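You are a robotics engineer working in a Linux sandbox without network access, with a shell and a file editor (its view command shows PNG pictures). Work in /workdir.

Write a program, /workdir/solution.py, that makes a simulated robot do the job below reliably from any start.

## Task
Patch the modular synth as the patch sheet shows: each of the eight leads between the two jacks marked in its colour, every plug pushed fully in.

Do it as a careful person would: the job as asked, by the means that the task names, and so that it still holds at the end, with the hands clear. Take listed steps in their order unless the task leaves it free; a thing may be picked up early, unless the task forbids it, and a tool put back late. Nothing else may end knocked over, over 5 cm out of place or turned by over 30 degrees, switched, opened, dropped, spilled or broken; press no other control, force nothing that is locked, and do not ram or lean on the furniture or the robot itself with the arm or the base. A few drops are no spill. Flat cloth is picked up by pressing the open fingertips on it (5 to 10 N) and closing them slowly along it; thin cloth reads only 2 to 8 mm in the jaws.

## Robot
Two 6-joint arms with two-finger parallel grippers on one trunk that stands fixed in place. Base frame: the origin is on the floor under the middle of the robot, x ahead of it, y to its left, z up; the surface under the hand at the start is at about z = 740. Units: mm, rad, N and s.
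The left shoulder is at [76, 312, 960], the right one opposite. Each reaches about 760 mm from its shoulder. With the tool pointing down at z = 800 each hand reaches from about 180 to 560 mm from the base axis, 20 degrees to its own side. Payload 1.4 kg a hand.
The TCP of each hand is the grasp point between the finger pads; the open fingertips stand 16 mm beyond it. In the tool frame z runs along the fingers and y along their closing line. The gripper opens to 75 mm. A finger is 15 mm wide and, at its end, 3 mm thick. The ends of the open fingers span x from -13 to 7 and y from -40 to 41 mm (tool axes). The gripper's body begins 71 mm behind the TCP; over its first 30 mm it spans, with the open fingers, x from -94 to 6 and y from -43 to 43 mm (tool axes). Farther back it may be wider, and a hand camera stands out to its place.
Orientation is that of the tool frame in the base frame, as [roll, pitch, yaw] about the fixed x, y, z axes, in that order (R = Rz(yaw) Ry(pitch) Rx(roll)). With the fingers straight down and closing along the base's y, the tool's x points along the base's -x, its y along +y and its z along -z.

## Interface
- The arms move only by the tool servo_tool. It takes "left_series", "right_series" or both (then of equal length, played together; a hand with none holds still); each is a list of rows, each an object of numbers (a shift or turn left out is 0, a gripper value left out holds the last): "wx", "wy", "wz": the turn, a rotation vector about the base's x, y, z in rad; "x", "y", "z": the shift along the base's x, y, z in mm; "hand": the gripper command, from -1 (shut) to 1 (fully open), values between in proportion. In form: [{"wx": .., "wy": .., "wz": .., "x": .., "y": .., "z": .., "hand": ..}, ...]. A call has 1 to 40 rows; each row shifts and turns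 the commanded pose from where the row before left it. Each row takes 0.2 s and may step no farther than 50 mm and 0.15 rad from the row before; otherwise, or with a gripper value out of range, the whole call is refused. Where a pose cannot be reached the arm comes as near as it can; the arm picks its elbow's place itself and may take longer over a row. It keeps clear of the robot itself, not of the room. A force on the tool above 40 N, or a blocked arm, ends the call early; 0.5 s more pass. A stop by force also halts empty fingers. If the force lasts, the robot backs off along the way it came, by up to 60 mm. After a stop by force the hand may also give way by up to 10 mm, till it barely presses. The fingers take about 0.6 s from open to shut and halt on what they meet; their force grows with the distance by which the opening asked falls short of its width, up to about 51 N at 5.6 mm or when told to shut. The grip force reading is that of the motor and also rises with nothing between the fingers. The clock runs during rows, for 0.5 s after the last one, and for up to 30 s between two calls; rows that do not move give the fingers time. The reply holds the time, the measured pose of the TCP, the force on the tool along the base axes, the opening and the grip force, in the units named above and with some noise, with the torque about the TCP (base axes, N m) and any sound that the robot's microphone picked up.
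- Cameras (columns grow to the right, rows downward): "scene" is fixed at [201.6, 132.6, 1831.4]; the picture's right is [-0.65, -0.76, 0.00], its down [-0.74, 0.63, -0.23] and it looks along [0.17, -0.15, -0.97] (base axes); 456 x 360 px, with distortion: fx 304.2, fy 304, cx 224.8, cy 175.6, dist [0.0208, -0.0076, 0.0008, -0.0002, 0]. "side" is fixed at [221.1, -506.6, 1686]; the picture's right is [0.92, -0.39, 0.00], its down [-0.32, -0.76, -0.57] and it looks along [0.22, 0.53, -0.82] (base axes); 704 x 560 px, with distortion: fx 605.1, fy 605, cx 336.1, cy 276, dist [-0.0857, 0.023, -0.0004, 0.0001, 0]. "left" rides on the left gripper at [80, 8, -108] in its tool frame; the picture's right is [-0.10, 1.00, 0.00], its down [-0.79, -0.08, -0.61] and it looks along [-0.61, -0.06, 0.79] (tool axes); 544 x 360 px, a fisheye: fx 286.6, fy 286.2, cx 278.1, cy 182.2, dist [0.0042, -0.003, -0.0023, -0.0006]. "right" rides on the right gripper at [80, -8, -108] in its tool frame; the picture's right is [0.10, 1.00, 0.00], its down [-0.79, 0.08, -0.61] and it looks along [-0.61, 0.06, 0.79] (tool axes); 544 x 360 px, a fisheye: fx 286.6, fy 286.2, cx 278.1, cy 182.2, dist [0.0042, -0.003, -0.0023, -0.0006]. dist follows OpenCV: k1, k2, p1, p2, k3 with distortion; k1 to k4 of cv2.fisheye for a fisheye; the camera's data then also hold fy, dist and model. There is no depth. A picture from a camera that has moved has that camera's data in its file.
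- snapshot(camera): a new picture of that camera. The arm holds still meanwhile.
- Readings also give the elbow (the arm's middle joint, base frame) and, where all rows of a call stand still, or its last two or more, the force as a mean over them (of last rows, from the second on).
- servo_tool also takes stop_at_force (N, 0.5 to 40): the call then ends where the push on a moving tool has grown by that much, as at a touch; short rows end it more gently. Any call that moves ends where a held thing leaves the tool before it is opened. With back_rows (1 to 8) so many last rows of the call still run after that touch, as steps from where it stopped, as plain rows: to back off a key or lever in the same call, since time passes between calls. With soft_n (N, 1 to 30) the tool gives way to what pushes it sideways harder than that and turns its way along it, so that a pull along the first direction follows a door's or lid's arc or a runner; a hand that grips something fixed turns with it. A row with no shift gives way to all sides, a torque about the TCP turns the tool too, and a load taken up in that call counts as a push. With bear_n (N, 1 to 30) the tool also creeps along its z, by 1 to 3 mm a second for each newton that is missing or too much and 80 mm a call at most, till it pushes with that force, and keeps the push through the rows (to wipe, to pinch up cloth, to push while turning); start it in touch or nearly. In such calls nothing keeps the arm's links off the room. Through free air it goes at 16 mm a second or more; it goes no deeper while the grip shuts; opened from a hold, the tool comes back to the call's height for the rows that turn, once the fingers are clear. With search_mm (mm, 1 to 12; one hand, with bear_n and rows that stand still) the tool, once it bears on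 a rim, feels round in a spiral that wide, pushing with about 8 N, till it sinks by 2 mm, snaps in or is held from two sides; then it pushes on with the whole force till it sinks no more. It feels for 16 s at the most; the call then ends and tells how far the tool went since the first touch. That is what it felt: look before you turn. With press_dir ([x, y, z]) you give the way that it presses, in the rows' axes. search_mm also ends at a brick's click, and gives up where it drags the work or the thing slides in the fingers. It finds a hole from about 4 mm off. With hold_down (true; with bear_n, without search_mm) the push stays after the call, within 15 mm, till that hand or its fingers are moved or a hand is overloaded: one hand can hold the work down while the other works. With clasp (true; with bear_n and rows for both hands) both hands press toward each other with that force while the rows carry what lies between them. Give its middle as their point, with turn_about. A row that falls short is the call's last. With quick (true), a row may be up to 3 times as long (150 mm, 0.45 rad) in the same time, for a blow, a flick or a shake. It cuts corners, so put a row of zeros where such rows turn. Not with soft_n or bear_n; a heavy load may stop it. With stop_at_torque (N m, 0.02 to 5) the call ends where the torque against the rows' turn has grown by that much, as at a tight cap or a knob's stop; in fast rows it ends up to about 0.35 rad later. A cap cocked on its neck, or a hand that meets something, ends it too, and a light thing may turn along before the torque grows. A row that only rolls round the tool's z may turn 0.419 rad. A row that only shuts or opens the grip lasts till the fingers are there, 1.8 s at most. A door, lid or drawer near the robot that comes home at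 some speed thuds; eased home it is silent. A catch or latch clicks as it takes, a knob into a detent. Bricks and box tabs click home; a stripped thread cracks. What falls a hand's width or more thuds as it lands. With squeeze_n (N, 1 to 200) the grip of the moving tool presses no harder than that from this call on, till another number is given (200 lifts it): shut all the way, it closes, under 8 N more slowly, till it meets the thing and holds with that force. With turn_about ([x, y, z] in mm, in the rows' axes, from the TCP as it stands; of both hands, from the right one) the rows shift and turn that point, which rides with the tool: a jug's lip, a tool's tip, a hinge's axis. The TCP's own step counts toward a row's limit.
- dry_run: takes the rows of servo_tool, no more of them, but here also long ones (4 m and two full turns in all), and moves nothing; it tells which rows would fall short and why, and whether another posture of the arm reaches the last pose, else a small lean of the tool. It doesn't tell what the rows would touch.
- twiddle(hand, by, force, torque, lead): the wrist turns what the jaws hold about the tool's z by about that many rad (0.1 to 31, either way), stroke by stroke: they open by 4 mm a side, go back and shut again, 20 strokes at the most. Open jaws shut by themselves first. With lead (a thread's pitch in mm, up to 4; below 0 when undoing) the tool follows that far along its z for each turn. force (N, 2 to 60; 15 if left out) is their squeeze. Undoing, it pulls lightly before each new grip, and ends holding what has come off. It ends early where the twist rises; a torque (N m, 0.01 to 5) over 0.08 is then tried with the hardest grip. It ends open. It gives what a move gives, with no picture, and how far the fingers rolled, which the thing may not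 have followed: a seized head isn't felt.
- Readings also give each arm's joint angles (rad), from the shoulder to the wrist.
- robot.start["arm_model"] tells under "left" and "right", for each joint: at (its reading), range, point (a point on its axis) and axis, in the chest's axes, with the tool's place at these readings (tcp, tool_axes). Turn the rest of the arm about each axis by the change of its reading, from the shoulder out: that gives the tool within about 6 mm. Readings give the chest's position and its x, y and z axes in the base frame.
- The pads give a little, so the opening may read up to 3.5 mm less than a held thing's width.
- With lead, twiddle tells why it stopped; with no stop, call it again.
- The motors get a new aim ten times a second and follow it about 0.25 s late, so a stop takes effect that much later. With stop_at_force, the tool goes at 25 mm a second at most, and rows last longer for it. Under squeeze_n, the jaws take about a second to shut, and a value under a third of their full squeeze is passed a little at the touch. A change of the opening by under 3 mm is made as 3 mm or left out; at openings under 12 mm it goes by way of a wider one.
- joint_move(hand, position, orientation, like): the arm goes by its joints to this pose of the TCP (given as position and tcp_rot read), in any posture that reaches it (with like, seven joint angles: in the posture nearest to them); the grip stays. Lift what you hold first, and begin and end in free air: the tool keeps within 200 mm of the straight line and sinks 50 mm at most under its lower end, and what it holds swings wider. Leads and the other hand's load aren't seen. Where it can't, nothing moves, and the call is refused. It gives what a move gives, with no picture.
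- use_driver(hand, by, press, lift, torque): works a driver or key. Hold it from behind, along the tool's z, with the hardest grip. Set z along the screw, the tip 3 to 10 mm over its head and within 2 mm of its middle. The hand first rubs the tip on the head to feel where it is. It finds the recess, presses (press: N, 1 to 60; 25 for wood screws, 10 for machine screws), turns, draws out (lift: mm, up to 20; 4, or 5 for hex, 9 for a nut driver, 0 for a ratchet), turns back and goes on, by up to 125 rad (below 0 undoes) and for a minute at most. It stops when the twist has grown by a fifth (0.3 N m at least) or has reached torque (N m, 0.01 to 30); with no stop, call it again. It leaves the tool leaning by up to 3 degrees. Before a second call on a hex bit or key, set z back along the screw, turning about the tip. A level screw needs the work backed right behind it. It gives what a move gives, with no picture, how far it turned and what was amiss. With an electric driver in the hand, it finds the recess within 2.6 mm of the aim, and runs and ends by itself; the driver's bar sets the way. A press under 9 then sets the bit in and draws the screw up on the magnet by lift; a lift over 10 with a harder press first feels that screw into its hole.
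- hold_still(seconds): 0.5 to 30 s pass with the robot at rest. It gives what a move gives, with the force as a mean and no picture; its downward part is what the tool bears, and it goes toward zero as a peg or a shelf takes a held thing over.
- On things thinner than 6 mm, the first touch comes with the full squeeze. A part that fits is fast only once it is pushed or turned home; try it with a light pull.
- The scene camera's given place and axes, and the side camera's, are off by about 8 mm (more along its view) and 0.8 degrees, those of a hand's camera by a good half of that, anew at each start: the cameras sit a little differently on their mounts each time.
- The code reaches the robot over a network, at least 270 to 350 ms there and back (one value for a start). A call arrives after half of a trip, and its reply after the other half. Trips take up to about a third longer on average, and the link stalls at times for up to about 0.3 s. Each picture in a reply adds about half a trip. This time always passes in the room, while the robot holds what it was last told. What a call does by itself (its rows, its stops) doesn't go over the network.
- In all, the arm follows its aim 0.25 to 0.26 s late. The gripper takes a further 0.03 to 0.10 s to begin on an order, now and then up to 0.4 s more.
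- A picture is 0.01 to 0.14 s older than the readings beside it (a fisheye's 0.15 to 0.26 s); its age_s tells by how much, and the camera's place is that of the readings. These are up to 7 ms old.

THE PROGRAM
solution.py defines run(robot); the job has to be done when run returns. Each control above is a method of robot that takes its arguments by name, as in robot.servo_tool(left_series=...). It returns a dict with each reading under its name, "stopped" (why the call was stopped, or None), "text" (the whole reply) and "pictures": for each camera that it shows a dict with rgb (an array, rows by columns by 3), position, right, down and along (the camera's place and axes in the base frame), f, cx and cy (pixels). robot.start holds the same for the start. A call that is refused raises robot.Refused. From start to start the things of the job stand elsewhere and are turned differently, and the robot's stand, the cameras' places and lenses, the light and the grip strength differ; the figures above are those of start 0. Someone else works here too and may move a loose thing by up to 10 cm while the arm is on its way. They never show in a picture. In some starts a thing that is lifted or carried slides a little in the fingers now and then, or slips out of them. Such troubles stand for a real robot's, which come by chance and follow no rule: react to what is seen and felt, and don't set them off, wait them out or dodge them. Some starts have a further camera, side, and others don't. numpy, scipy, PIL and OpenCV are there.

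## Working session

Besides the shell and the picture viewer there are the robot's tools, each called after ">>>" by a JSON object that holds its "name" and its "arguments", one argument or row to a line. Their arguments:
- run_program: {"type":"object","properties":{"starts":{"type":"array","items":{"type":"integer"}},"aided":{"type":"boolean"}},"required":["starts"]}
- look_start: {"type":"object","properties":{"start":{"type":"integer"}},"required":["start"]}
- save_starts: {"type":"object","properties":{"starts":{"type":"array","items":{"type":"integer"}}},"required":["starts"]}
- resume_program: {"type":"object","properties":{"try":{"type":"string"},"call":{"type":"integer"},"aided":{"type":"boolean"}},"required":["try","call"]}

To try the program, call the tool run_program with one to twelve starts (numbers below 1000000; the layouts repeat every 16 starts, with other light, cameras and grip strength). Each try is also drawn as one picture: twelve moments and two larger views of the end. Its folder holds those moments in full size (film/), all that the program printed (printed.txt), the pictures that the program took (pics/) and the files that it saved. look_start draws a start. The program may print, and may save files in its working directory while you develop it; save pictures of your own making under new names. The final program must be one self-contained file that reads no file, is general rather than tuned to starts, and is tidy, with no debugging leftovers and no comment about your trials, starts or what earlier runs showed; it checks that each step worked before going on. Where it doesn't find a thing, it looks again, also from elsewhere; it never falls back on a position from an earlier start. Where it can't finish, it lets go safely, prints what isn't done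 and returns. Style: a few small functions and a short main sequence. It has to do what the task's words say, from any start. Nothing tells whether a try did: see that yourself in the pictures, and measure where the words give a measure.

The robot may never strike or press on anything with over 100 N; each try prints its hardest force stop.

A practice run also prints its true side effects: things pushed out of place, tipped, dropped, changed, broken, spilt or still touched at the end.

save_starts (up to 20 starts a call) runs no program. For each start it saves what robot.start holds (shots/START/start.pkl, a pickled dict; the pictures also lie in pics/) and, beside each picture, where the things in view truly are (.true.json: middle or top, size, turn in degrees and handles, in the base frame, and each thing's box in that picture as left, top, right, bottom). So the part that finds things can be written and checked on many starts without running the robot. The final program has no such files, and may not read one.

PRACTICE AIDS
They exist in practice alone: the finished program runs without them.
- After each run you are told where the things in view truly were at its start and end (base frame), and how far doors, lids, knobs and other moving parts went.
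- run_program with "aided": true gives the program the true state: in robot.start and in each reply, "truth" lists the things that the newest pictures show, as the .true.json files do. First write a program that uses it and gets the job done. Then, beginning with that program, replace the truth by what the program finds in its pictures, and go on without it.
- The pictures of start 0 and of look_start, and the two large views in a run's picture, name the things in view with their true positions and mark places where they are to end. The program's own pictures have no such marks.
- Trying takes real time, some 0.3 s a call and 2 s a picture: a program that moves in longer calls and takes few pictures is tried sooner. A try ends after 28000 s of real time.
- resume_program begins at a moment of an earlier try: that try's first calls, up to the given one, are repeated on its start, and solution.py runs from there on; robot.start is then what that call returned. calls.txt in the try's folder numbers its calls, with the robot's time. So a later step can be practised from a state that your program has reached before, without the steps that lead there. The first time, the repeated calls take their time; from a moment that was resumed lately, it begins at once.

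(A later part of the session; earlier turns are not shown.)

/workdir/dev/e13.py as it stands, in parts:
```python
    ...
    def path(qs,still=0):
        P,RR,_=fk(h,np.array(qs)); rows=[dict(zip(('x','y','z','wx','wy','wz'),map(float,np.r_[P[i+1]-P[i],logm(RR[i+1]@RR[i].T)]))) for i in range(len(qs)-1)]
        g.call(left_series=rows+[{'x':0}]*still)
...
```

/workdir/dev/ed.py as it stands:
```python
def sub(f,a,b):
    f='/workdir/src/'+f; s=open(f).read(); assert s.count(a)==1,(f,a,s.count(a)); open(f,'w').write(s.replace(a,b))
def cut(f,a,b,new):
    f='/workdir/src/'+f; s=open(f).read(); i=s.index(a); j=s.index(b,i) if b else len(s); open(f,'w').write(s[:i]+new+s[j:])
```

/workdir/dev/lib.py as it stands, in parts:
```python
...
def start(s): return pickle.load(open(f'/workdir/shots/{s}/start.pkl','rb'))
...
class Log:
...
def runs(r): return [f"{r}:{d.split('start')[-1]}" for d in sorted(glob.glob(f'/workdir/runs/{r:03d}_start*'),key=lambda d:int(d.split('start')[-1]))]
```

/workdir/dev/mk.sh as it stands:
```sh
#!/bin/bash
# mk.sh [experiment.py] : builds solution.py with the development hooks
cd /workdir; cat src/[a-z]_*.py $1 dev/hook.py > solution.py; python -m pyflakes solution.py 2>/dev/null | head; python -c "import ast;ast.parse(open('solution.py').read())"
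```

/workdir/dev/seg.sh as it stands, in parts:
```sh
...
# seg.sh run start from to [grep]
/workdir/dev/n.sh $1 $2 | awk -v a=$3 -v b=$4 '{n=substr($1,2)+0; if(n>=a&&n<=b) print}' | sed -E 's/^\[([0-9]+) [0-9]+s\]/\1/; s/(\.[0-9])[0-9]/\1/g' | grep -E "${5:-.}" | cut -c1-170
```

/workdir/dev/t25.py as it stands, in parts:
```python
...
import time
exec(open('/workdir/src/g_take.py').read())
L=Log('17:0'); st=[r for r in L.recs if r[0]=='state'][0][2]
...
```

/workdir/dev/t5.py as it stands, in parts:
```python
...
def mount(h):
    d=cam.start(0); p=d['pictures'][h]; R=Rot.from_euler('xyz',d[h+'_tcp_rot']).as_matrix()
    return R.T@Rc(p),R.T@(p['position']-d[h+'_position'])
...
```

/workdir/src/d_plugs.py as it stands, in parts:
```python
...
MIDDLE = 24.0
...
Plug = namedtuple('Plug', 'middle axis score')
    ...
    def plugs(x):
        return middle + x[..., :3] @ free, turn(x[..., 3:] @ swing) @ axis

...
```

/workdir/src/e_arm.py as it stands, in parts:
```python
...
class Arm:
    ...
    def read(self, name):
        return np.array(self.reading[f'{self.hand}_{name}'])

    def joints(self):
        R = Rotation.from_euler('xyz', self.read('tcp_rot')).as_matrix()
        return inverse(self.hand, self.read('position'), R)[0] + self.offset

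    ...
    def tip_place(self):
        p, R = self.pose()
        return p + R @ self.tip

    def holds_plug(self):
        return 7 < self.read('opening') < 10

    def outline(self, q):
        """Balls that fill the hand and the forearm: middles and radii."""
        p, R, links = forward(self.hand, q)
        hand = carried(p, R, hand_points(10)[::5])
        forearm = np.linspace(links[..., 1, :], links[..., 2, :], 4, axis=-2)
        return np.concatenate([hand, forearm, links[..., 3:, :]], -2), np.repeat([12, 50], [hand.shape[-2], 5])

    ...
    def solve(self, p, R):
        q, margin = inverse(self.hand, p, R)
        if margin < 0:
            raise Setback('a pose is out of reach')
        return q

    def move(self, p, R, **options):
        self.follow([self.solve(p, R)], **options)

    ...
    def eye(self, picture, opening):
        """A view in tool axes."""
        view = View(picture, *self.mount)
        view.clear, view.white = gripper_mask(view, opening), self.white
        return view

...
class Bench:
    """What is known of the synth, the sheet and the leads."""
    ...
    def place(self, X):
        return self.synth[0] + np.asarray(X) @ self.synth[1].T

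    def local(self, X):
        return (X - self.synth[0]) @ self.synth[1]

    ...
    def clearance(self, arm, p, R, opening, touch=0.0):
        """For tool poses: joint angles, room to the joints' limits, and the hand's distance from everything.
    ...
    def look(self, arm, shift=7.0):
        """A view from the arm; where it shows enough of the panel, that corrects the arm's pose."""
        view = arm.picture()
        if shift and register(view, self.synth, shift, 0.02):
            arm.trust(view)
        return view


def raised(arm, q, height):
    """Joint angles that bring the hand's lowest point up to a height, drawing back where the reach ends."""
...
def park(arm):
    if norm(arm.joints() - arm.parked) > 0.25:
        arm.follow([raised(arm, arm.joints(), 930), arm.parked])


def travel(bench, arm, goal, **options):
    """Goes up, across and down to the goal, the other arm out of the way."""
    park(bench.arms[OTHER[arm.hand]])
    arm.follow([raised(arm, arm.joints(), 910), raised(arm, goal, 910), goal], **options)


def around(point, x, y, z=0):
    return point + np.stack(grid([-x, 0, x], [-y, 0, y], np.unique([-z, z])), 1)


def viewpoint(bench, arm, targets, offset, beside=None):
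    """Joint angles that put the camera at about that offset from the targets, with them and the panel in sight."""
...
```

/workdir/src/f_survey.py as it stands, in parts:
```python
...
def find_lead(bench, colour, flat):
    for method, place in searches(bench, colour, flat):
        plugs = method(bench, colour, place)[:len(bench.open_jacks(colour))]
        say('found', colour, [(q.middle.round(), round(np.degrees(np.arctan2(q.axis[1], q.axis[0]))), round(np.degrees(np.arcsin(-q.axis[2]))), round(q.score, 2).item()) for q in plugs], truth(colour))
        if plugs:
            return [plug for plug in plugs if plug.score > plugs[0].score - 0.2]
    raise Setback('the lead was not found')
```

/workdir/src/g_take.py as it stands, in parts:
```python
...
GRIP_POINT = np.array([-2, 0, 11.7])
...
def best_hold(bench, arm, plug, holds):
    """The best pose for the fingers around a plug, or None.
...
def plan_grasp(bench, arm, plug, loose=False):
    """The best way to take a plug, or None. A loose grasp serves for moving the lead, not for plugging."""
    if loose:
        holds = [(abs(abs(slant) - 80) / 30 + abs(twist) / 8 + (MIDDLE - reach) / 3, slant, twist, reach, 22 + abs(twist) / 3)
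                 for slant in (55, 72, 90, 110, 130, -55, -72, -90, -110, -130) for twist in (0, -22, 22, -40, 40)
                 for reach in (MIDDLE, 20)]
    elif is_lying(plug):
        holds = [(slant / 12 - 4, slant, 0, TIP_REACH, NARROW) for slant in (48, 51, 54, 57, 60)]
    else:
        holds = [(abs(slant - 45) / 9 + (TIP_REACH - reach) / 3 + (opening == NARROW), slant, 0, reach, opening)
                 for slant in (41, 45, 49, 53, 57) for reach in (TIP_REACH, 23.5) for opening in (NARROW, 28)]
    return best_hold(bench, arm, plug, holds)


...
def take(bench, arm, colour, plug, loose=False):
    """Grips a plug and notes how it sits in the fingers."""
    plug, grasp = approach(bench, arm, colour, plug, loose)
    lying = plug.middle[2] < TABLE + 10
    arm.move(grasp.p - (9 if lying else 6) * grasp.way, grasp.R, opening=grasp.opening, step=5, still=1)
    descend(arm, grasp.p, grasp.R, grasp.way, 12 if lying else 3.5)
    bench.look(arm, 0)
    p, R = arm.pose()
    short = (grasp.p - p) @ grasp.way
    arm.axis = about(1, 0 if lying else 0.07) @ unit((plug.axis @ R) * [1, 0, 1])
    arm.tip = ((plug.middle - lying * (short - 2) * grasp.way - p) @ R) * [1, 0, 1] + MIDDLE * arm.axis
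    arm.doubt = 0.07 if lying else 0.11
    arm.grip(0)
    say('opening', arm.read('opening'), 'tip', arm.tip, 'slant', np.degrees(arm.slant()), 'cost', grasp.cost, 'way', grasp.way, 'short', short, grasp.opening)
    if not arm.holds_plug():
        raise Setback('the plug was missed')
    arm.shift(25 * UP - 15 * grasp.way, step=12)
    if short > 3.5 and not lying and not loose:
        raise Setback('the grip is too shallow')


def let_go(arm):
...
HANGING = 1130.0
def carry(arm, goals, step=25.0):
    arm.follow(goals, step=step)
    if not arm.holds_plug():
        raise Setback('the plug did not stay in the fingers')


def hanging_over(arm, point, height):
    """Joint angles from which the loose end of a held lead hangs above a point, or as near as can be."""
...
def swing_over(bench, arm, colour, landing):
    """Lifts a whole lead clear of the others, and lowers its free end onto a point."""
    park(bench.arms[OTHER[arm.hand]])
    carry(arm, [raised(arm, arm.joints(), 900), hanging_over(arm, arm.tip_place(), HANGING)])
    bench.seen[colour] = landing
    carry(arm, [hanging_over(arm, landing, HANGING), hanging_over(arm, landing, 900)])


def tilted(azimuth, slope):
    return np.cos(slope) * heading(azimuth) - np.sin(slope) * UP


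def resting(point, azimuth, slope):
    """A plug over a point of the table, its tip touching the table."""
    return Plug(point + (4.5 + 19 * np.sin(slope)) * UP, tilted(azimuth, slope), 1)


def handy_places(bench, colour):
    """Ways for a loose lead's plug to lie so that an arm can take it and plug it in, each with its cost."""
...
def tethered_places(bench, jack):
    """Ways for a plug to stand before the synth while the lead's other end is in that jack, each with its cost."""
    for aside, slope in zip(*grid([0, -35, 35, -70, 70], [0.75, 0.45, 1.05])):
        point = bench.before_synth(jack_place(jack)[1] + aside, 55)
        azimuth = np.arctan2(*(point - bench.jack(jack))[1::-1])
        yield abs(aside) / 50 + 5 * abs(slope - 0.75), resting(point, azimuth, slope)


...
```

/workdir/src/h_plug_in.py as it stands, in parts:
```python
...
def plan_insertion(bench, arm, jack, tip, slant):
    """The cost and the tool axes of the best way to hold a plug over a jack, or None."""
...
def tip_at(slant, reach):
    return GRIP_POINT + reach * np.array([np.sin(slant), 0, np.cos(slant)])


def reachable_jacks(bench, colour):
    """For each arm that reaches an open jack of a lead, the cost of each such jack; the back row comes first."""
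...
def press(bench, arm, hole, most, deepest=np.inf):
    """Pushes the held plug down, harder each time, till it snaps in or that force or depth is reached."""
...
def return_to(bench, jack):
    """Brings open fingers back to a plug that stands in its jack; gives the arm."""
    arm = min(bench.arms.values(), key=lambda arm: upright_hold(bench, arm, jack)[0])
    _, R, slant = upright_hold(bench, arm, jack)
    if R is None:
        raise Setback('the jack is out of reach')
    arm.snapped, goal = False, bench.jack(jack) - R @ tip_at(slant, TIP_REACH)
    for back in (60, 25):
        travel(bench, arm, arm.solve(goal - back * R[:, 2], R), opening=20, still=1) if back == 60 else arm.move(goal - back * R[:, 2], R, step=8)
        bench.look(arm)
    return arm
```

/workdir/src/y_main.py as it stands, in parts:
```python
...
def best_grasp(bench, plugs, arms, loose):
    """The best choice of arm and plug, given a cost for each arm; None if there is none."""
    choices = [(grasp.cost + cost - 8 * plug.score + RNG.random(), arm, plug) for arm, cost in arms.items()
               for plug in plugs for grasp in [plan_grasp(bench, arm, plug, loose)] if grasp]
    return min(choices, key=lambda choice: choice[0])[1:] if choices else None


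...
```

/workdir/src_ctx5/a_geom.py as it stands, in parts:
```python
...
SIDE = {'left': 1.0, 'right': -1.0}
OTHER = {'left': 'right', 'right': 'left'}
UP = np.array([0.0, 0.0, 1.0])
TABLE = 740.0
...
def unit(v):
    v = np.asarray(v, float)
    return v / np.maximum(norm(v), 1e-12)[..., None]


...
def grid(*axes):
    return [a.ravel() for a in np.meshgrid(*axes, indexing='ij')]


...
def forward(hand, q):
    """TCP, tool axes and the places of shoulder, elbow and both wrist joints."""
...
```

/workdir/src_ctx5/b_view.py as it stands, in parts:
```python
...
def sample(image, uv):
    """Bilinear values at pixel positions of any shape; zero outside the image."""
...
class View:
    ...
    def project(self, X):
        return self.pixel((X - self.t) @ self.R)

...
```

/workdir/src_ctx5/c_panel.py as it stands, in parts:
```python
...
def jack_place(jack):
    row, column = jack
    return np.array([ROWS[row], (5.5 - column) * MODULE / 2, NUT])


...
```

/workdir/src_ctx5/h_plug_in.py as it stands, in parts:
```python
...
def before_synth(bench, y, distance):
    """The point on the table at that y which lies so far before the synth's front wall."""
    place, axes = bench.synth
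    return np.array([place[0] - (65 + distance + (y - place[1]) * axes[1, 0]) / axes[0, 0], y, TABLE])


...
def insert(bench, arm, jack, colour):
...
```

```bash
cd /workdir; python - <<'E'
import sys; sys.path.insert(0,'/workdir/dev')
from ed import *
sub('g_take.py',"(short - 2) * grasp.way","(short - 3) * grasp.way")
sub('g_take.py','''    park(bench.arms[OTHER[arm.hand]])
    carry(arm, [raised(arm, arm.joints(), 900), hanging_over(arm, arm.tip_place(), HANGING)])
    bench.seen[colour] = landing
    carry(arm, [hanging_over(arm, landing, HANGING), hanging_over(arm, landing, 900)])''','''    start = bench.seen[colour]
    corner = np.array([min(start[0], landing[0]), start[1], TABLE])
    carry(arm, [raised(arm, arm.joints(), 900), hanging_over(arm, start, HANGING)])
    bench.seen[colour] = landing
    carry(arm, [hanging_over(arm, corner, HANGING), hanging_over(arm, landing, HANGING), hanging_over(arm, landing, 900)])''')
sub('f_survey.py','''        if plugs:
            return [plug''','''        if plugs:
            bench.seen[colour] = plugs[0].middle
            return [plug''')
sub('h_plug_in.py','''        if not arm.holds_plug():
            break
        depth = press(bench, arm, hole, most)
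        if arm.snapped:
            return
    bench.plugged.discard(jack)
''','''        if arm.read('opening') < 6.5:
            break
        depth = press(bench, arm, hole, most)
        if arm.snapped:
            return
    if arm.read('opening') < 10:
        bench.plugged.discard(jack)
''')
sub('h_plug_in.py','''    for back in (60, 25):
        travel(bench, arm, arm.solve(goal - back * R[:, 2], R), opening=20, still=1) if back == 60 else arm.move(goal - back * R[:, 2], R, step=8)
        bench.look(arm)
''','''    travel(bench, arm, arm.solve(goal - 60 * R[:, 2], R), opening=20, still=1)
    bench.look(arm)
    arm.move(goal - 25 * R[:, 2], R, step=8, still=1)
    bench.look(arm)
''')
E
cd dev; cat > t46.py <<'E'
from lib import *
import time
def say(*a): pass
class Rob:
    def __init__(s,st): s.start=st
def bench_of(L,n):
    n=min(L.looks,key=lambda m:abs(m-n)); st=L.looks[n]['state']; s0=dict(L.start); s0['pictures']={c:dict(p,rgb=cv2.imdecode(p['rgb'],1)) for c,p in s0['pictures'].items()}
    b=Bench(Rob(s0)); b.synth,b.sheet,b.patch,b.plugged,b.seen=st['synth'],st['sheet'],st['patch'],set(st['plugged']),dict(st['seen'])
    b.table=st.get('table')
    if b.table is None:
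        s1=L.looks[min(L.looks,key=lambda m:abs(m-36))]['state']['seen']; k=np.array([*s1.values(), b.before_synth(-150, 90), b.before_synth(150, 90)]); b.table=k.min(0),k.max(0)
    for h,a in b.arms.items(): a.mount=st['arms'][h]['mount']
    return b
def show(b,arm,T,off,name,beside=None):
    t=time.time()
    try: q=viewpoint(b,arm,T,np.array(off,float),beside)
    except Setback: print(name,'FAIL'); return
    p,R,_=forward(arm.hand,q); eye=arm.eye(arm.robot.start['pictures'][arm.hand],0)
    marks = b.place(np.stack(grid([-55, -28, 20], np.arange(-150, 151, 30), [0]), 1))
    f=lambda X:(sample(eye.clear,eye.project((X-p)@R))>.9).mean()
    _,m,g=b.clearance(arm,p,R,10)
    print(name,arm.hand[0],'cam',(p+R@arm.mount[0]-T.mean(0)).round(),'want',np.round(off),'lean %.0f az %.0f seen %.2f panel %.2f m %.2f gap %.0f z %.0f t %.1f'%(np.degrees(np.arcsin(-R[2,0])),np.degrees(np.arctan2(-R[0,1],R[1,1])),f(T),f(marks),m,g,p[2],time.time()-t))
if __name__=='__main__':
  for r in ('21:1','21:2'):
    L=Log(r); b=bench_of(L,900); print(b.synth[0],b.table)
    for h,a in b.arms.items():
        show(b,a,around(b.sheet[0]-15*UP,0,190,45),[-300,60*SIDE[h],85],'sheet')
    for x,y in ((400, 110), (400, 300), (540, 290), (660, 290)):
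        P=np.array([x,b.synth[0][1]+y,TABLE]); show(b,b.arms['left' if P[1]>0 else 'right'],around(P,100,100),[-130,0,290],'survey')
    for y in (100,-120):
      P=b.before_synth(y,55)
      for off in ((-120, 110, 190), (-120, -110, 190), (-10, 140, 200)):
        show(b,b.arms['left' if P[1]+off[1]>0 else 'right'],around(P+15*UP,60,60),off,'stereo')
    for jack,h in (((0,0),'left'),((1,4),'right'),((0,5),'left'),((1,11),'right')):
        arm=b.arms[h]; other=b.arms[OTHER[h]]; tip=tip_at(.92,26.5); R=plan_insertion(b,arm,jack,tip,.92)[1]; hole=b.jack(jack)
        balls,radii=arm.outline(np.array([arm.solve(hole+d-R@tip,R) for d in (70*UP-40*unit(R[:,2]*[1,1,0]),48*UP,16*UP)]))
        for swing,rise in ((1.3,.42),(1.05,.6)):
            show(b,other,around(hole+28*UP,12,12,22),-220*tilted(np.arctan2(R[1, 2], R[0, 2]) + swing * SIDE[h], rise),f'obs{jack}',(balls.reshape(-1,3),np.tile(radii,3)))
E
python t46.py
```

```text
[537.4  -63.06 792.5 ] (array([ 356.87, -326.99,  740.  ]), array([608.95, 229.98, 745.26]))
sheet l cam [-325.   94.   90.] want [-300.   60.   85.] lean 49 az -25 seen 1.00 panel 0.30 m 0.65 gap 154 z 980 t 0.1
sheet r cam [-307.  -62.   77.] want [-300.  -60.   85.] lean 56 az 18 seen 1.00 panel 0.00 m 0.24 gap 164 z 988 t 0.1
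survey l cam [-167.   -1.  310.] want [-130    0  290] lean -2 az -49 seen 0.89 panel 0.70 m 0.13 gap 87 z 938 t 0.1
survey l cam [-148.    1.  312.] want [-130    0  290] lean 1 az 5 seen 0.89 panel 1.00 m 0.35 gap 124 z 944 t 0.1
survey l cam [-163.    9.  299.] want [-130    0  290] lean 4 az 4 seen 0.89 panel 0.82 m 0.22 gap 168 z 936 t 0.1
survey l cam [-198.   23.  259.] want [-130    0  290] lean 9 az -44 seen 0.89 panel 1.00 m 0.12 gap 108 z 904 t 0.1
stereo l cam [-119.  116.  192.] want [-120  110  190] lean 11 az 2 seen 1.00 panel 0.88 m 0.77 gap 95 z 855 t 0.1
stereo r cam [-136. -119.  192.] want [-120 -110  190] lean 15 az -3 seen 1.00 panel 0.79 m 0.68 gap 93 z 874 t 0.1
stereo l cam [-16. 157. 206.] want [-10 140 200] lean -2 az -25 seen 1.00 panel 0.76 m 0.21 gap 59 z 849 t 0.1
stereo r cam [-132.  117.  192.] want [-120  110  190] lean 14 az -12 seen 1.00 panel 0.70 m 0.68 gap 113 z 873 t 0.1
stereo r cam [-123. -116.  191.] want [-120 -110  190] lean 11 az -5 seen 1.00 panel 0.94 m 0.83 gap 98 z 867 t 0.1
stereo r cam [-17. 155. 206.] want [-10 140 200] lean -4 az -33 seen 1.00 panel 0.76 m 0.18 gap 53 z 860 t 0.1
obs(0, 0) r cam [-129. -161.   90.] want [-125. -158.   90.] lean 35 az 19 seen 1.00 panel 0.76 m 0.95 gap 40 z 878 t 0.4
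obs(0, 0) r cam [-144. -117.  125.] want [-144. -110.  124.] lean 33 az 2 seen 1.00 panel 0.82 m 0.63 gap 99 z 910 t 0.3
obs(1, 4) l cam [-136.  150.   89.] want [-136.  148.   90.] lean 48 az -23 seen 1.00 panel 0.88 m 1.26 gap 57 z 899 t 0.3
obs(1, 4) l cam [-153.  111.  124.] want [-152.   99.  124.] lean 30 az 9 seen 1.00 panel 0.73 m 0.84 gap 56 z 893 t 0.3
obs(0, 5) r cam [-162. -122.   91.] want [-161. -120.   90.] lean 51 az 16 seen 1.00 panel 0.82 m 0.85 gap 103 z 912 t 0.3
obs(0, 5) r cam [-172.  -76.  125.] want [-168.  -69.  124.] lean 41 az -11 seen 1.00 panel 1.00 m 1.08 gap 115 z 925 t 0.3
obs(1, 11) l cam [-99. 203. 106.] want [-77. 185.  90.] lean 35 az -23 seen 1.00 panel 0.70 m 0.20 gap 40 z 885 t 0.3
obs(1, 11) l cam [-127.  162.  116.] want [-109.  145.  124.] lean 36 az -9 seen 1.00 panel 0.82 m 0.13 gap 55 z 897 t 0.3
[546.58   1.83 792.5 ] (array([ 348.6 , -280.94,  740.  ]), array([624.47, 300.4 , 745.2 ]))
sheet l cam [-306.   63.   81.] want [-300.   60.   85.] lean 55 az -20 seen 1.00 panel 0.00 m 0.36 gap 167 z 991 t 0.1
sheet r cam [-306.  -95.   71.] want [-300.  -60.   85.] lean 49 az 25 seen 1.00 panel 0.21 m 0.61 gap 141 z 966 t 0.1
survey l cam [-165.    4.  297.] want [-130    0  290] lean -1 az -49 seen 0.89 panel 0.70 m 0.32 gap 88 z 928 t 0.1
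survey l cam [-139.   -2.  307.] want [-130    0  290] lean -1 az 6 seen 0.89 panel 1.00 m 0.35 gap 134 z 939 t 0.1
survey l cam [-154.    9.  297.] want [-130    0  290] lean 2 az 5 seen 0.89 panel 0.82 m 0.17 gap 167 z 933 t 0.1
survey l cam [-196.   19.  267.] want [-130    0  290] lean 9 az -41 seen 0.89 panel 1.00 m 0.14 gap 116 z 913 t 0.1
stereo l cam [-122.  113.  190.] want [-120  110  190] lean 11 az 3 seen 1.00 panel 0.94 m 0.81 gap 90 z 856 t 0.1
stereo r cam [-128. -120.  192.] want [-120 -110  190] lean 13 az -0 seen 1.00 panel 0.76 m 0.55 gap 78 z 859 t 0.1
stereo l cam [-16. 155. 209.] want [-10 140 200] lean -7 az -16 seen 1.00 panel 0.85 m 0.14 gap 61 z 846 t 0.1
stereo r cam [-133.  117.  192.] want [-120  110  190] lean 13 az -8 seen 1.00 panel 0.70 m 0.56 gap 91 z 859 t 0.1
stereo r cam [-123. -116.  190.] want [-120 -110  190] lean 11 az -2 seen 1.00 panel 0.94 m 0.83 gap 87 z 854 t 0.1
stereo l cam [-31. 172. 198.] want [-10 140 200] lean 12 az -42 seen 1.00 panel 0.76 m 0.13 gap 42 z 865 t 0.1
obs(0, 0) r cam [-118. -172.   95.] want [-112. -167.   90.] lean 36 az 22 seen 1.00 panel 0.70 m 0.49 gap 40 z 880 t 0.4
obs(0, 0) r cam [-135. -130.  122.] want [-136. -121.  124.] lean 35 az 8 seen 1.00 panel 0.79 m 0.24 gap 94 z 904 t 0.3
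obs(1, 4) l cam [-159.  125.   90.] want [-158.  124.   90.] lean 47 az -13 seen 1.00 panel 0.94 m 1.13 gap 90 z 900 t 0.3
obs(1, 4) l cam [-168.   84.  128.] want [-166.   73.  124.] lean 26 az 19 seen 1.00 panel 0.76 m 0.80 gap 49 z 889 t 0.3
obs(0, 5) r cam [-139. -149.   89.] want [-140. -144.   90.] lean 51 az 19 seen 1.00 panel 0.79 m 1.11 gap 100 z 909 t 0.3
obs(0, 5) r cam [-155. -101.  125.] want [-155.  -95.  124.] lean 38 az -3 seen 1.00 panel 1.00 m 1.02 gap 103 z 913 t 0.3
obs(1, 11) l cam [-121.  174.   98.] want [-107.  170.   90.] lean 37 az -11 seen 1.00 panel 0.79 m 0.51 gap 41 z 885 t 0.3
obs(1, 11) l cam [-132.  135.  120.] want [-131.  125.  124.] lean 32 az 1 seen 1.00 panel 0.91 m 0.17 gap 51 z 895 t 0.3
```

```bash
cd /workdir/dev; cat > t47.py <<'E'
from t46 import *
import re
def desc(b,arm,plug,g):
    if not g: return '-'
    a=plug.axis@g.R; return 'c%.1f sl%.0f op%.0f re%.0f'%(g.cost,np.degrees(np.arctan2(a[0],a[2])),g.opening,(plug.middle+24*plug.axis-g.p-g.R@GRIP_POINT)@plug.axis)
for r in runs(21):
    L=Log(r); s=r.split(':')[1]
    for l in open(L.dir+'/notes.txt'):
        m=re.match(r'\[(\d+) \d+s\] found (\w+) (.*)',l)
        if not m: continue
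        n=int(m.group(1)); c=m.group(2)
        if (s,n) not in [('0',105),('0',360),('1',400),('2',422),('1',421),('3',680),('1',1276),('1',107),('1',694),('3',527),('0',958),('3',805),('2',684),('0',36)]: continue
        b=bench_of(L,n)
        f=re.findall(r'\(array\(\[(.*?)\]\), (-?\d+), (-?\d+), ([\d.]+)\)',m.group(3))
        p,h,sl,sc=f[0]; plug=Plug(np.array(p.split(','),float),tilted(np.radians(int(h)),np.radians(int(sl))),1)
        t=time.time(); print(s,n,c,b.local(plug.middle).round(),h,sl,[(h[0],desc(b,a,plug,plan_grasp(b,a,plug)),desc(b,a,plug,plan_grasp(b,a,plug,True))) for h,a in b.arms.items()],{a.hand[0]:list(j) for a,j in reachable_jacks(b,c).items()},'%.1f'%(time.time()-t))
        if not any(plan_grasp(b,a,plug) for a in reachable_jacks(b,c)):
            ch=best_grasp(b,[plug],dict.fromkeys(b.arms.values(),0),True)
            if not ch: continue
            arm=ch[0]; g=plan_grasp(b,arm,plug,True); a=unit((plug.axis@g.R)*[1,0,1]); t=time.time()
            fixed=[j for j in b.patch[c] if j in b.plugged]; hold=[(0,np.degrees(np.arctan2(a[0],a[2])),0,24,30)]
            ch=sorted([(cost+.4*g.cost,pl) for cost,pl in (tethered_places(b,fixed[0]) if fixed else handy_places(b,c)) for g in [best_hold(b,arm,pl,hold)] if g],key=lambda x:x[0])
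            print('   lay',arm.hand,len(ch),[(round(float(k),1),pl.middle.round().tolist(),round(np.degrees(np.arctan2(pl.axis[1],pl.axis[0])))) for k,pl in ch[:3]],b.synth[0][:2].round(),'%.1f'%(time.time()-t))
E
python t47.py
```

```text
0 36 red [-82. 224. -46.] -90 1 [('l', 'c0.5 sl54 op16 re27', 'c0.3 sl72 op22 re24'), ('r', '-', '-')] {'l': [(0, 1), (1, 2)], 'r': [(0, 1), (1, 2)]} 0.1
0 105 red [-104.   66.  -34.] -159 48 [('l', 'c0.4 sl45 op28 re27', 'c0.5 sl72 op22 re24'), ('r', 'c2.1 sl57 op28 re27', 'c0.5 sl72 op22 re24')] {'l': [(0, 1)], 'r': [(0, 1)]} 0.2
0 360 orange [-88.   4. -14.] -159 41 [('l', 'c1.7 sl45 op28 re27', 'c0.5 sl72 op22 re24'), ('r', 'c3.9 sl57 op28 re26', 'c0.5 sl72 op22 re24')] {'l': [(0, 0)], 'r': [(0, 0)]} 0.4
0 958 black [  32. -275.  -46.] 130 0 [('l', '-', '-'), ('r', '-', 'c0.3 sl90 op22 re24')] {'l': [(0, 8), (1, 10)], 'r': [(0, 8), (1, 10)]} 0.1
   lay right 117 [(-0.7, [357.0, -182.0, 744.0], 110), (-0.7, [387.0, -182.0, 744.0], 109), (-0.5, [357.0, -227.0, 744.0], 103)] [549.  -3.] 1.7
1 107 red [-84.  13. -48.] -74 31 [('l', '-', '-'), ('r', 'c6.2 sl45 op16 re26', '-')] {'l': [(0, 1)], 'r': [(0, 1)]} 0.0
1 400 orange [-86.  12. -14.] -180 37 [('l', 'c4.0 sl57 op28 re27', 'c0.5 sl90 op22 re24'), ('r', 'c3.2 sl57 op28 re26', 'c0.5 sl90 op22 re24')] {'l': [(0, 0)], 'r': [(0, 0)]} 0.3
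1 421 orange [-160.  132.  -48.] 161 -5 [('l', '-', 'c1.7 sl90 op22 re24'), ('r', '-', 'c1.3 sl-110 op22 re24')] {'l': [(0, 0)], 'r': [(0, 0)]} 0.1
   lay right 0 [] [537. -63.] 0.0
1 694 blue [  9. 297. -48.] -114 -1 [('l', '-', 'c1.0 sl-90 op22 re24'), ('r', '-', '-')] {'l': [(0, 5), (1, 8)], 'r': [(0, 5), (1, 8)]} 0.1
   lay left 82 [(-0.9, [367.0, 123.0, 744.0], -119), (-0.8, [397.0, 123.0, 744.0], -117), (0.7, [367.0, 123.0, 752.0], -119)] [537. -63.] 1.5
1 1276 black [-117.    2.  -38.] 130 30 [('l', '-', 'c0.4 sl72 op22 re24'), ('r', 'c1.5 sl57 op28 re27', 'c0.4 sl72 op22 re24')] {'l': [(0, 8)], 'r': [(0, 8)]} 0.4
2 422 orange [-87.  -3. -18.] -168 29 [('l', 'c5.0 sl57 op28 re24', 'c0.4 sl90 op22 re24'), ('r', '-', 'c0.4 sl90 op22 re24')] {'l': [(0, 0)], 'r': [(0, 0)]} 0.3
2 684 blue [ 86. 277. -48.] -113 -2 [('l', '-', 'c4.9 sl-90 op22 re20'), ('r', '-', '-')] {'l': [(0, 5), (1, 8)], 'r': [(0, 5), (1, 8)]} 0.1
   lay left 93 [(-0.7, [359.0, 169.0, 744.0], -112), (-0.6, [389.0, 169.0, 744.0], -111), (-0.4, [359.0, 214.0, 744.0], -105)] [547.   2.] 1.5
3 527 blue [ 31. 238. -48.] -41 -1 [('l', '-', 'c2.3 sl-72 op22 re24'), ('r', '-', '-')] {'l': [(0, 5), (1, 8)], 'r': [(0, 5), (1, 8)]} 0.1
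   lay left 139 [(0.2, [340.0, 176.0, 744.0], -113), (0.3, [370.0, 176.0, 744.0], -111), (0.5, [340.0, 221.0, 744.0], -105)] [538.  41.] 1.6
3 680 blue [-188.  -28.  -44.] -149 11 [('l', 'c1.1 sl60 op16 re26', 'c0.3 sl72 op22 re24'), ('r', '-', 'c0.3 sl72 op22 re24')] {'l': [(0, 5)], 'r': [(0, 5)]} 0.1
3 805 purple [-225. -128.  -48.] 84 0 [('l', '-', 'c0.3 sl90 op22 re24'), ('r', '-', 'c0.3 sl-90 op22 re24')] {'l': [(0, 7), (1, 9)], 'r': [(0, 7), (1, 9)]} 0.1
   lay left 142 [(-0.7, [340.0, 176.0, 744.0], -113), (-0.6, [370.0, 176.0, 744.0], -111), (-0.4, [340.0, 221.0, 744.0], -105)] [538.  41.] 1.7
```

```bash
cd /workdir; python - <<'E'
import sys; sys.path.insert(0,'/workdir/dev')
from ed import *
sub('g_take.py','''        holds = [(abs(abs(slant) - 80) / 30 + abs(twist) / 8 + (MIDDLE - reach) / 3, slant, twist, reach, 22 + abs(twist) / 3)
''','''        holds = [(abs(abs(slant) - 85) / 30 + 2 * (slant < 0) + abs(twist) / 8 + (MIDDLE - reach) / 3,
                  slant, twist, reach, 22 + abs(twist) / 3)
''')
sub('g_take.py','''    for aside, slope in zip(*grid([0, -35, 35, -70, 70], [0.75, 0.45, 1.05])):
        point = bench.before_synth(jack_place(jack)[1] + aside, 55)
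        azimuth = np.arctan2(*(point - bench.jack(jack))[1::-1])
        yield abs(aside) / 50 + 5 * abs(slope - 0.75), resting(point, azimuth, slope)''','''    for aside, swing, slope in zip(*grid([0, -35, 35, -70, 70], [0, -0.7, 0.7, -1.4, 1.4], [0.75, 0.4, 1.05])):
        point = bench.before_synth(jack_place(jack)[1] + aside, 55)
        azimuth = np.arctan2(*(point - bench.jack(jack))[1::-1]) + swing
        yield abs(aside) / 50 + 3 * abs(swing) + 5 * abs(slope - 0.75), resting(point, azimuth, slope)''')
E
cat > dev/x1.py <<'E'
ONLY = ('red', 'blue'); STEPS = 6; ROUNDS = 1; CALLS = 450; SPIN = 1
E
dev/mk.sh dev/x1.py
```

```text
(no output)
```

>>> {"name": "run_program", "arguments": {
  "starts": [1,2,4,5,6,7],
  "aided": true
}}

```text
start 1: the program ran to its end; ended at 594 s after 370 calls; force stops 0; side effects: none; picture: runs/022_start1/film.png
truly, at the start (base frame, mm): red synth lead middle [487.0, 323.0, 742.0]; red patch plug middle [499.0, 222.0, 745.0], turned -156.0 degrees; red patch plug middle [537.0, 234.0, 745.0], turned 9.0 degrees; orange synth lead middle [574.0, -416.0, 742.0]; orange patch plug middle [586.0, -314.0, 745.0], turned 171.0 degrees; orange patch plug middle [624.0, -326.0, 745.0], turned -153.0 degrees; yellow synth lead middle [315.0, -401.0, 742.0]; yellow patch plug middle [339.0, -302.0, 745.0], turned 161.0 degrees; yellow patch plug middle [376.0, -319.0, 745.0], turned -131.0 degrees; green synth lead middle [412.0, 207.0, 742.0]; green patch plug middle [378.0, 108.0, 745.0], turned 5.0 degrees; green patch plug middle [417.0, 113.0, 745.0], turned -167.0 degrees; blue synth lead middle [644.0, 313.0, 742.0]; blue patch plug middle [586.0, 228.0, 745.0], turned -36.0 degrees; blue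 patch plug middle [622.0, 213.0, 745.0], turned -43.0 degrees; purple synth lead middle [424.0, -318.0, 742.0]
truly, at the end (base frame, mm): red synth lead middle [568.0, 79.0, 820.0]; red patch plug middle [540.0, 36.0, 803.0], turned 154.0 degrees; red patch plug middle [510.0, 68.0, 803.0], turned -2.0 degrees; orange synth lead middle [574.0, -416.0, 742.0]; orange patch plug middle [586.0, -314.0, 745.0], turned 171.0 degrees; orange patch plug middle [624.0, -326.0, 745.0], turned -153.0 degrees; yellow synth lead middle [315.0, -401.0, 742.0]; yellow patch plug middle [339.0, -302.0, 745.0], turned 161.0 degrees; yellow patch plug middle [376.0, -319.0, 745.0], turned -131.0 degrees; green synth lead middle [412.0, 207.0, 742.0]; green patch plug middle [378.0, 108.0, 745.0], turned 5.0 degrees; green patch plug middle [417.0, 113.0, 745.0], turned -167.0 degrees; blue synth lead middle [515.0, -103.0, 809.0]; blue patch plug middle [413.0, -107.0, 754.0], turned -139.0 degrees; blue patch plug middle [517.0, -127.0, 803.0], turned 137.0 degrees; purple synth lead middle [424.0, -318.0, 742.0]
Not patched: orange, yellow, green, blue, purple, pink, black

start 2: the program ran to its end; ended at 537 s after 340 calls; force stops 0; side effects: none; picture: runs/022_start2/film.png
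truly, at the start (base frame, mm): red synth lead middle [486.0, 377.0, 742.0]; red patch plug middle [500.0, 275.0, 745.0], turned -154.0 degrees; red patch plug middle [538.0, 289.0, 745.0], turned 10.0 degrees; orange synth lead middle [588.0, -379.0, 743.0]; orange patch plug middle [585.0, -278.0, 745.0], turned 174.0 degrees; orange patch plug middle [623.0, -281.0, 745.0], turned 172.0 degrees; yellow synth lead middle [346.0, -294.0, 742.0]; yellow patch plug middle [339.0, -192.0, 745.0], turned -179.0 degrees; yellow patch plug middle [379.0, -197.0, 745.0], turned -143.0 degrees; green synth lead middle [335.0, 237.0, 742.0]; green patch plug middle [332.0, 135.0, 745.0], turned -13.0 degrees; green patch plug middle [371.0, 142.0, 745.0], turned -158.0 degrees; blue synth lead middle [663.0, 370.0, 742.0]; blue patch plug middle [605.0, 286.0, 745.0], turned -36.0 degrees; blue patch plug middle [641.0, 270.0, 745.0], turned -43.0 degrees; purple synth lead middle [408.0, -317.0, 742.0]
truly, at the end (base frame, mm): red synth lead middle [559.0, 111.0, 831.0]; red patch plug middle [541.0, 98.0, 803.0], turned 158.0 degrees; red patch plug middle [509.0, 127.0, 803.0], turned -3.0 degrees; orange synth lead middle [588.0, -379.0, 743.0]; orange patch plug middle [585.0, -278.0, 745.0], turned 174.0 degrees; orange patch plug middle [623.0, -281.0, 745.0], turned 172.0 degrees; yellow synth lead middle [346.0, -294.0, 742.0]; yellow patch plug middle [339.0, -192.0, 745.0], turned -179.0 degrees; yellow patch plug middle [379.0, -197.0, 745.0], turned -143.0 degrees; green synth lead middle [335.0, 237.0, 742.0]; green patch plug middle [332.0, 135.0, 745.0], turned -13.0 degrees; green patch plug middle [371.0, 142.0, 745.0], turned -158.0 degrees; blue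 synth lead middle [572.0, -29.0, 832.0]; blue patch plug middle [503.0, 17.0, 804.0], turned 157.0 degrees; blue patch plug middle [531.0, -67.0, 803.0], turned 147.0 degrees; purple synth lead middle [408.0, -317.0, 742.0]
Not patched: orange, yellow, green, purple, pink, black

start 4: the program ran to its end; ended at 700 s after 416 calls; force stops 0; side effects: none; picture: runs/022_start4/film.png
truly, at the start (base frame, mm): red synth lead middle [507.0, 469.0, 742.0]; red patch plug middle [508.0, 366.0, 745.0], turned -161.0 degrees; red patch plug middle [547.0, 375.0, 745.0], turned 3.0 degrees; orange synth lead middle [612.0, -246.0, 742.0]; orange patch plug middle [626.0, -144.0, 745.0], turned 170.0 degrees; orange patch plug middle [664.0, -157.0, 745.0], turned -154.0 degrees; yellow synth lead middle [317.0, -260.0, 742.0]; yellow patch plug middle [326.0, -158.0, 745.0], turned 173.0 degrees; yellow patch plug middle [364.0, -169.0, 745.0], turned -108.0 degrees; green synth lead middle [462.0, 310.0, 742.0]; green patch plug middle [391.0, 238.0, 745.0], turned -56.0 degrees; green patch plug middle [424.0, 215.0, 745.0], turned 155.0 degrees; blue synth lead middle [629.0, 480.0, 742.0]; blue patch plug middle [610.0, 379.0, 745.0], turned -11.0 degrees; blue patch plug middle [650.0, 380.0, 745.0], turned -18.0 degrees; purple synth lead middle [424.0, -117.0, 742.0]
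truly, at the end (base frame, mm): red synth lead middle [599.0, 215.0, 847.0]; red patch plug middle [564.0, 204.0, 803.0], turned 177.0 degrees; red patch plug middle [531.0, 234.0, 803.0], turned -62.0 degrees; orange synth lead middle [612.0, -246.0, 742.0]; orange patch plug middle [626.0, -144.0, 745.0], turned 170.0 degrees; orange patch plug middle [664.0, -157.0, 745.0], turned -154.0 degrees; yellow synth lead middle [317.0, -260.0, 742.0]; yellow patch plug middle [326.0, -158.0, 745.0], turned 173.0 degrees; yellow patch plug middle [364.0, -169.0, 745.0], turned -108.0 degrees; green synth lead middle [460.0, 308.0, 742.0]; green patch plug middle [392.0, 233.0, 745.0], turned -35.0 degrees; green patch plug middle [419.0, 215.0, 745.0], turned 146.0 degrees; blue synth lead middle [591.0, 100.0, 832.0]; blue patch plug middle [552.0, 39.0, 804.0], turned -49.0 degrees; blue patch plug middle [524.0, 124.0, 803.0], turned 2.0 degrees; purple synth lead middle [424.0, -117.0, 742.0]
Not patched: orange, yellow, green, purple, pink, black

start 5: the program ran to its end; ended at 556 s after 347 calls; force stops 0; side effects: none; picture: runs/022_start5/film.png
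truly, at the start (base frame, mm): red synth lead middle [441.0, 232.0, 742.0]; red patch plug middle [391.0, 143.0, 745.0], turned 169.0 degrees; red patch plug middle [429.0, 130.0, 745.0], turned -27.0 degrees; orange synth lead middle [687.0, -337.0, 742.0]; orange patch plug middle [686.0, -234.0, 745.0], turned 179.0 degrees; orange patch plug middle [725.0, -241.0, 745.0], turned -145.0 degrees; yellow synth lead middle [410.0, -382.0, 742.0]; yellow patch plug middle [350.0, -299.0, 745.0], turned -66.0 degrees; yellow patch plug middle [386.0, -282.0, 745.0], turned -135.0 degrees; green synth lead middle [518.0, 368.0, 745.0]; green patch plug middle [492.0, 271.0, 745.0], turned -96.0 degrees; green patch plug middle [505.0, 270.0, 745.0], turned -99.0 degrees; blue synth lead middle [541.0, 356.0, 742.0]; blue patch plug middle [589.0, 262.0, 745.0], turned 34.0 degrees; blue patch plug middle [603.0, 284.0, 745.0], turned -152.0 degrees; purple synth lead middle [352.0, -266.0, 742.0]
truly, at the end (base frame, mm): red synth lead middle [559.0, 108.0, 854.0]; red patch plug middle [527.0, 111.0, 803.0], turned 168.0 degrees; red patch plug middle [493.0, 137.0, 803.0], turned -97.0 degrees; orange synth lead middle [687.0, -337.0, 742.0]; orange patch plug middle [686.0, -234.0, 745.0], turned 179.0 degrees; orange patch plug middle [725.0, -241.0, 745.0], turned -145.0 degrees; yellow synth lead middle [410.0, -382.0, 742.0]; yellow patch plug middle [350.0, -299.0, 745.0], turned -66.0 degrees; yellow patch plug middle [386.0, -282.0, 745.0], turned -135.0 degrees; green synth lead middle [535.0, 362.0, 744.0]; green patch plug middle [493.0, 270.0, 745.0], turned 165.0 degrees; green patch plug middle [508.0, 268.0, 745.0], turned 154.0 degrees; blue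 synth lead middle [567.0, -6.0, 828.0]; blue patch plug middle [497.0, 28.0, 803.0], turned 145.0 degrees; blue patch plug middle [533.0, -54.0, 803.0], turned 146.0 degrees; purple synth lead middle [352.0, -266.0, 742.0]
Not patched: orange, yellow, green, purple, pink, black

start 6: the program ran to its end; ended at 575 s after 272 calls; force stops 0; side effects: none; picture: runs/022_start6/film.png
truly, at the start (base frame, mm): red synth lead middle [586.0, 291.0, 742.0]; red patch plug middle [561.0, 192.0, 745.0], turned -176.0 degrees; red patch plug middle [601.0, 190.0, 745.0], turned -12.0 degrees; orange synth lead middle [595.0, -390.0, 742.0]; orange patch plug middle [640.0, -299.0, 745.0], turned -75.0 degrees; orange patch plug middle [671.0, -322.0, 745.0], turned 146.0 degrees; yellow synth lead middle [435.0, -263.0, 742.0]; yellow patch plug middle [398.0, -168.0, 745.0], turned -160.0 degrees; yellow patch plug middle [438.0, -161.0, 745.0], turned -131.0 degrees; green synth lead middle [523.0, 274.0, 742.0]; green patch plug middle [482.0, 181.0, 745.0], turned -35.0 degrees; green patch plug middle [521.0, 172.0, 745.0], turned -180.0 degrees; blue synth lead middle [664.0, 214.0, 742.0]; blue patch plug middle [646.0, 113.0, 745.0], turned -12.0 degrees; blue patch plug middle [686.0, 114.0, 745.0], turned -19.0 degrees; purple synth lead middle [452.0, -379.0, 743.0]
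truly, at the end (base frame, mm): red synth lead middle [564.0, 79.0, 863.0]; red patch plug middle [531.0, 46.0, 803.0], turned 160.0 degrees; red patch plug middle [497.0, 74.0, 803.0], turned -160.0 degrees; orange synth lead middle [595.0, -390.0, 742.0]; orange patch plug middle [640.0, -299.0, 745.0], turned -75.0 degrees; orange patch plug middle [671.0, -322.0, 745.0], turned 146.0 degrees; yellow synth lead middle [435.0, -263.0, 742.0]; yellow patch plug middle [398.0, -168.0, 745.0], turned -160.0 degrees; yellow patch plug middle [438.0, -161.0, 745.0], turned -131.0 degrees; green synth lead middle [524.0, 274.0, 742.0]; green patch plug middle [482.0, 181.0, 745.0], turned 168.0 degrees; green patch plug middle [522.0, 172.0, 745.0], turned 166.0 degrees; blue synth lead middle [664.0, 214.0, 742.0]; blue patch plug middle [646.0, 113.0, 745.0], turned -12.0 degrees; blue patch plug middle [686.0, 114.0, 745.0], turned -19.0 degrees; purple synth lead middle [452.0, -379.0, 743.0]
Not patched: orange, yellow, green, blue, purple, pink, black

start 7: the program ran to its end; ended at 470 s after 256 calls; force stops 0; side effects: none; picture: runs/022_start7/film.png
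truly, at the start (base frame, mm): red synth lead middle [547.0, 304.0, 743.0]; red patch plug middle [513.0, 209.0, 745.0], turned 174.0 degrees; red patch plug middle [552.0, 202.0, 745.0], turned -178.0 degrees; orange synth lead middle [584.0, -372.0, 742.0]; orange patch plug middle [583.0, -269.0, 745.0], turned 172.0 degrees; orange patch plug middle [622.0, -277.0, 745.0], turned -167.0 degrees; yellow synth lead middle [358.0, -386.0, 742.0]; yellow patch plug middle [332.0, -287.0, 745.0], turned -168.0 degrees; yellow patch plug middle [372.0, -285.0, 745.0], turned -132.0 degrees; green synth lead middle [492.0, 374.0, 742.0]; green patch plug middle [489.0, 271.0, 745.0], turned -9.0 degrees; green patch plug middle [528.0, 278.0, 745.0], turned -176.0 degrees; blue synth lead middle [722.0, 343.0, 742.0]; blue patch plug middle [675.0, 251.0, 745.0], turned -28.0 degrees; blue patch plug middle [714.0, 240.0, 745.0], turned -35.0 degrees; purple synth lead middle [417.0, -381.0, 742.0]
truly, at the end (base frame, mm): red synth lead middle [542.0, 109.0, 849.0]; red patch plug middle [505.0, 78.0, 803.0], turned 152.0 degrees; red patch plug middle [472.0, 105.0, 804.0], turned -174.0 degrees; orange synth lead middle [584.0, -372.0, 742.0]; orange patch plug middle [583.0, -269.0, 745.0], turned 172.0 degrees; orange patch plug middle [622.0, -277.0, 745.0], turned -167.0 degrees; yellow synth lead middle [358.0, -386.0, 742.0]; yellow patch plug middle [332.0, -287.0, 745.0], turned -168.0 degrees; yellow patch plug middle [372.0, -285.0, 745.0], turned -132.0 degrees; green synth lead middle [493.0, 373.0, 742.0]; green patch plug middle [489.0, 271.0, 745.0], turned 9.0 degrees; green patch plug middle [529.0, 278.0, 745.0], turned 8.0 degrees; blue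 synth lead middle [722.0, 343.0, 742.0]; blue patch plug middle [675.0, 251.0, 745.0], turned -28.0 degrees; blue patch plug middle [714.0, 240.0, 745.0], turned -35.0 degrees; purple synth lead middle [417.0, -381.0, 742.0]
Not patched: orange, yellow, green, blue, purple, pink, black
```

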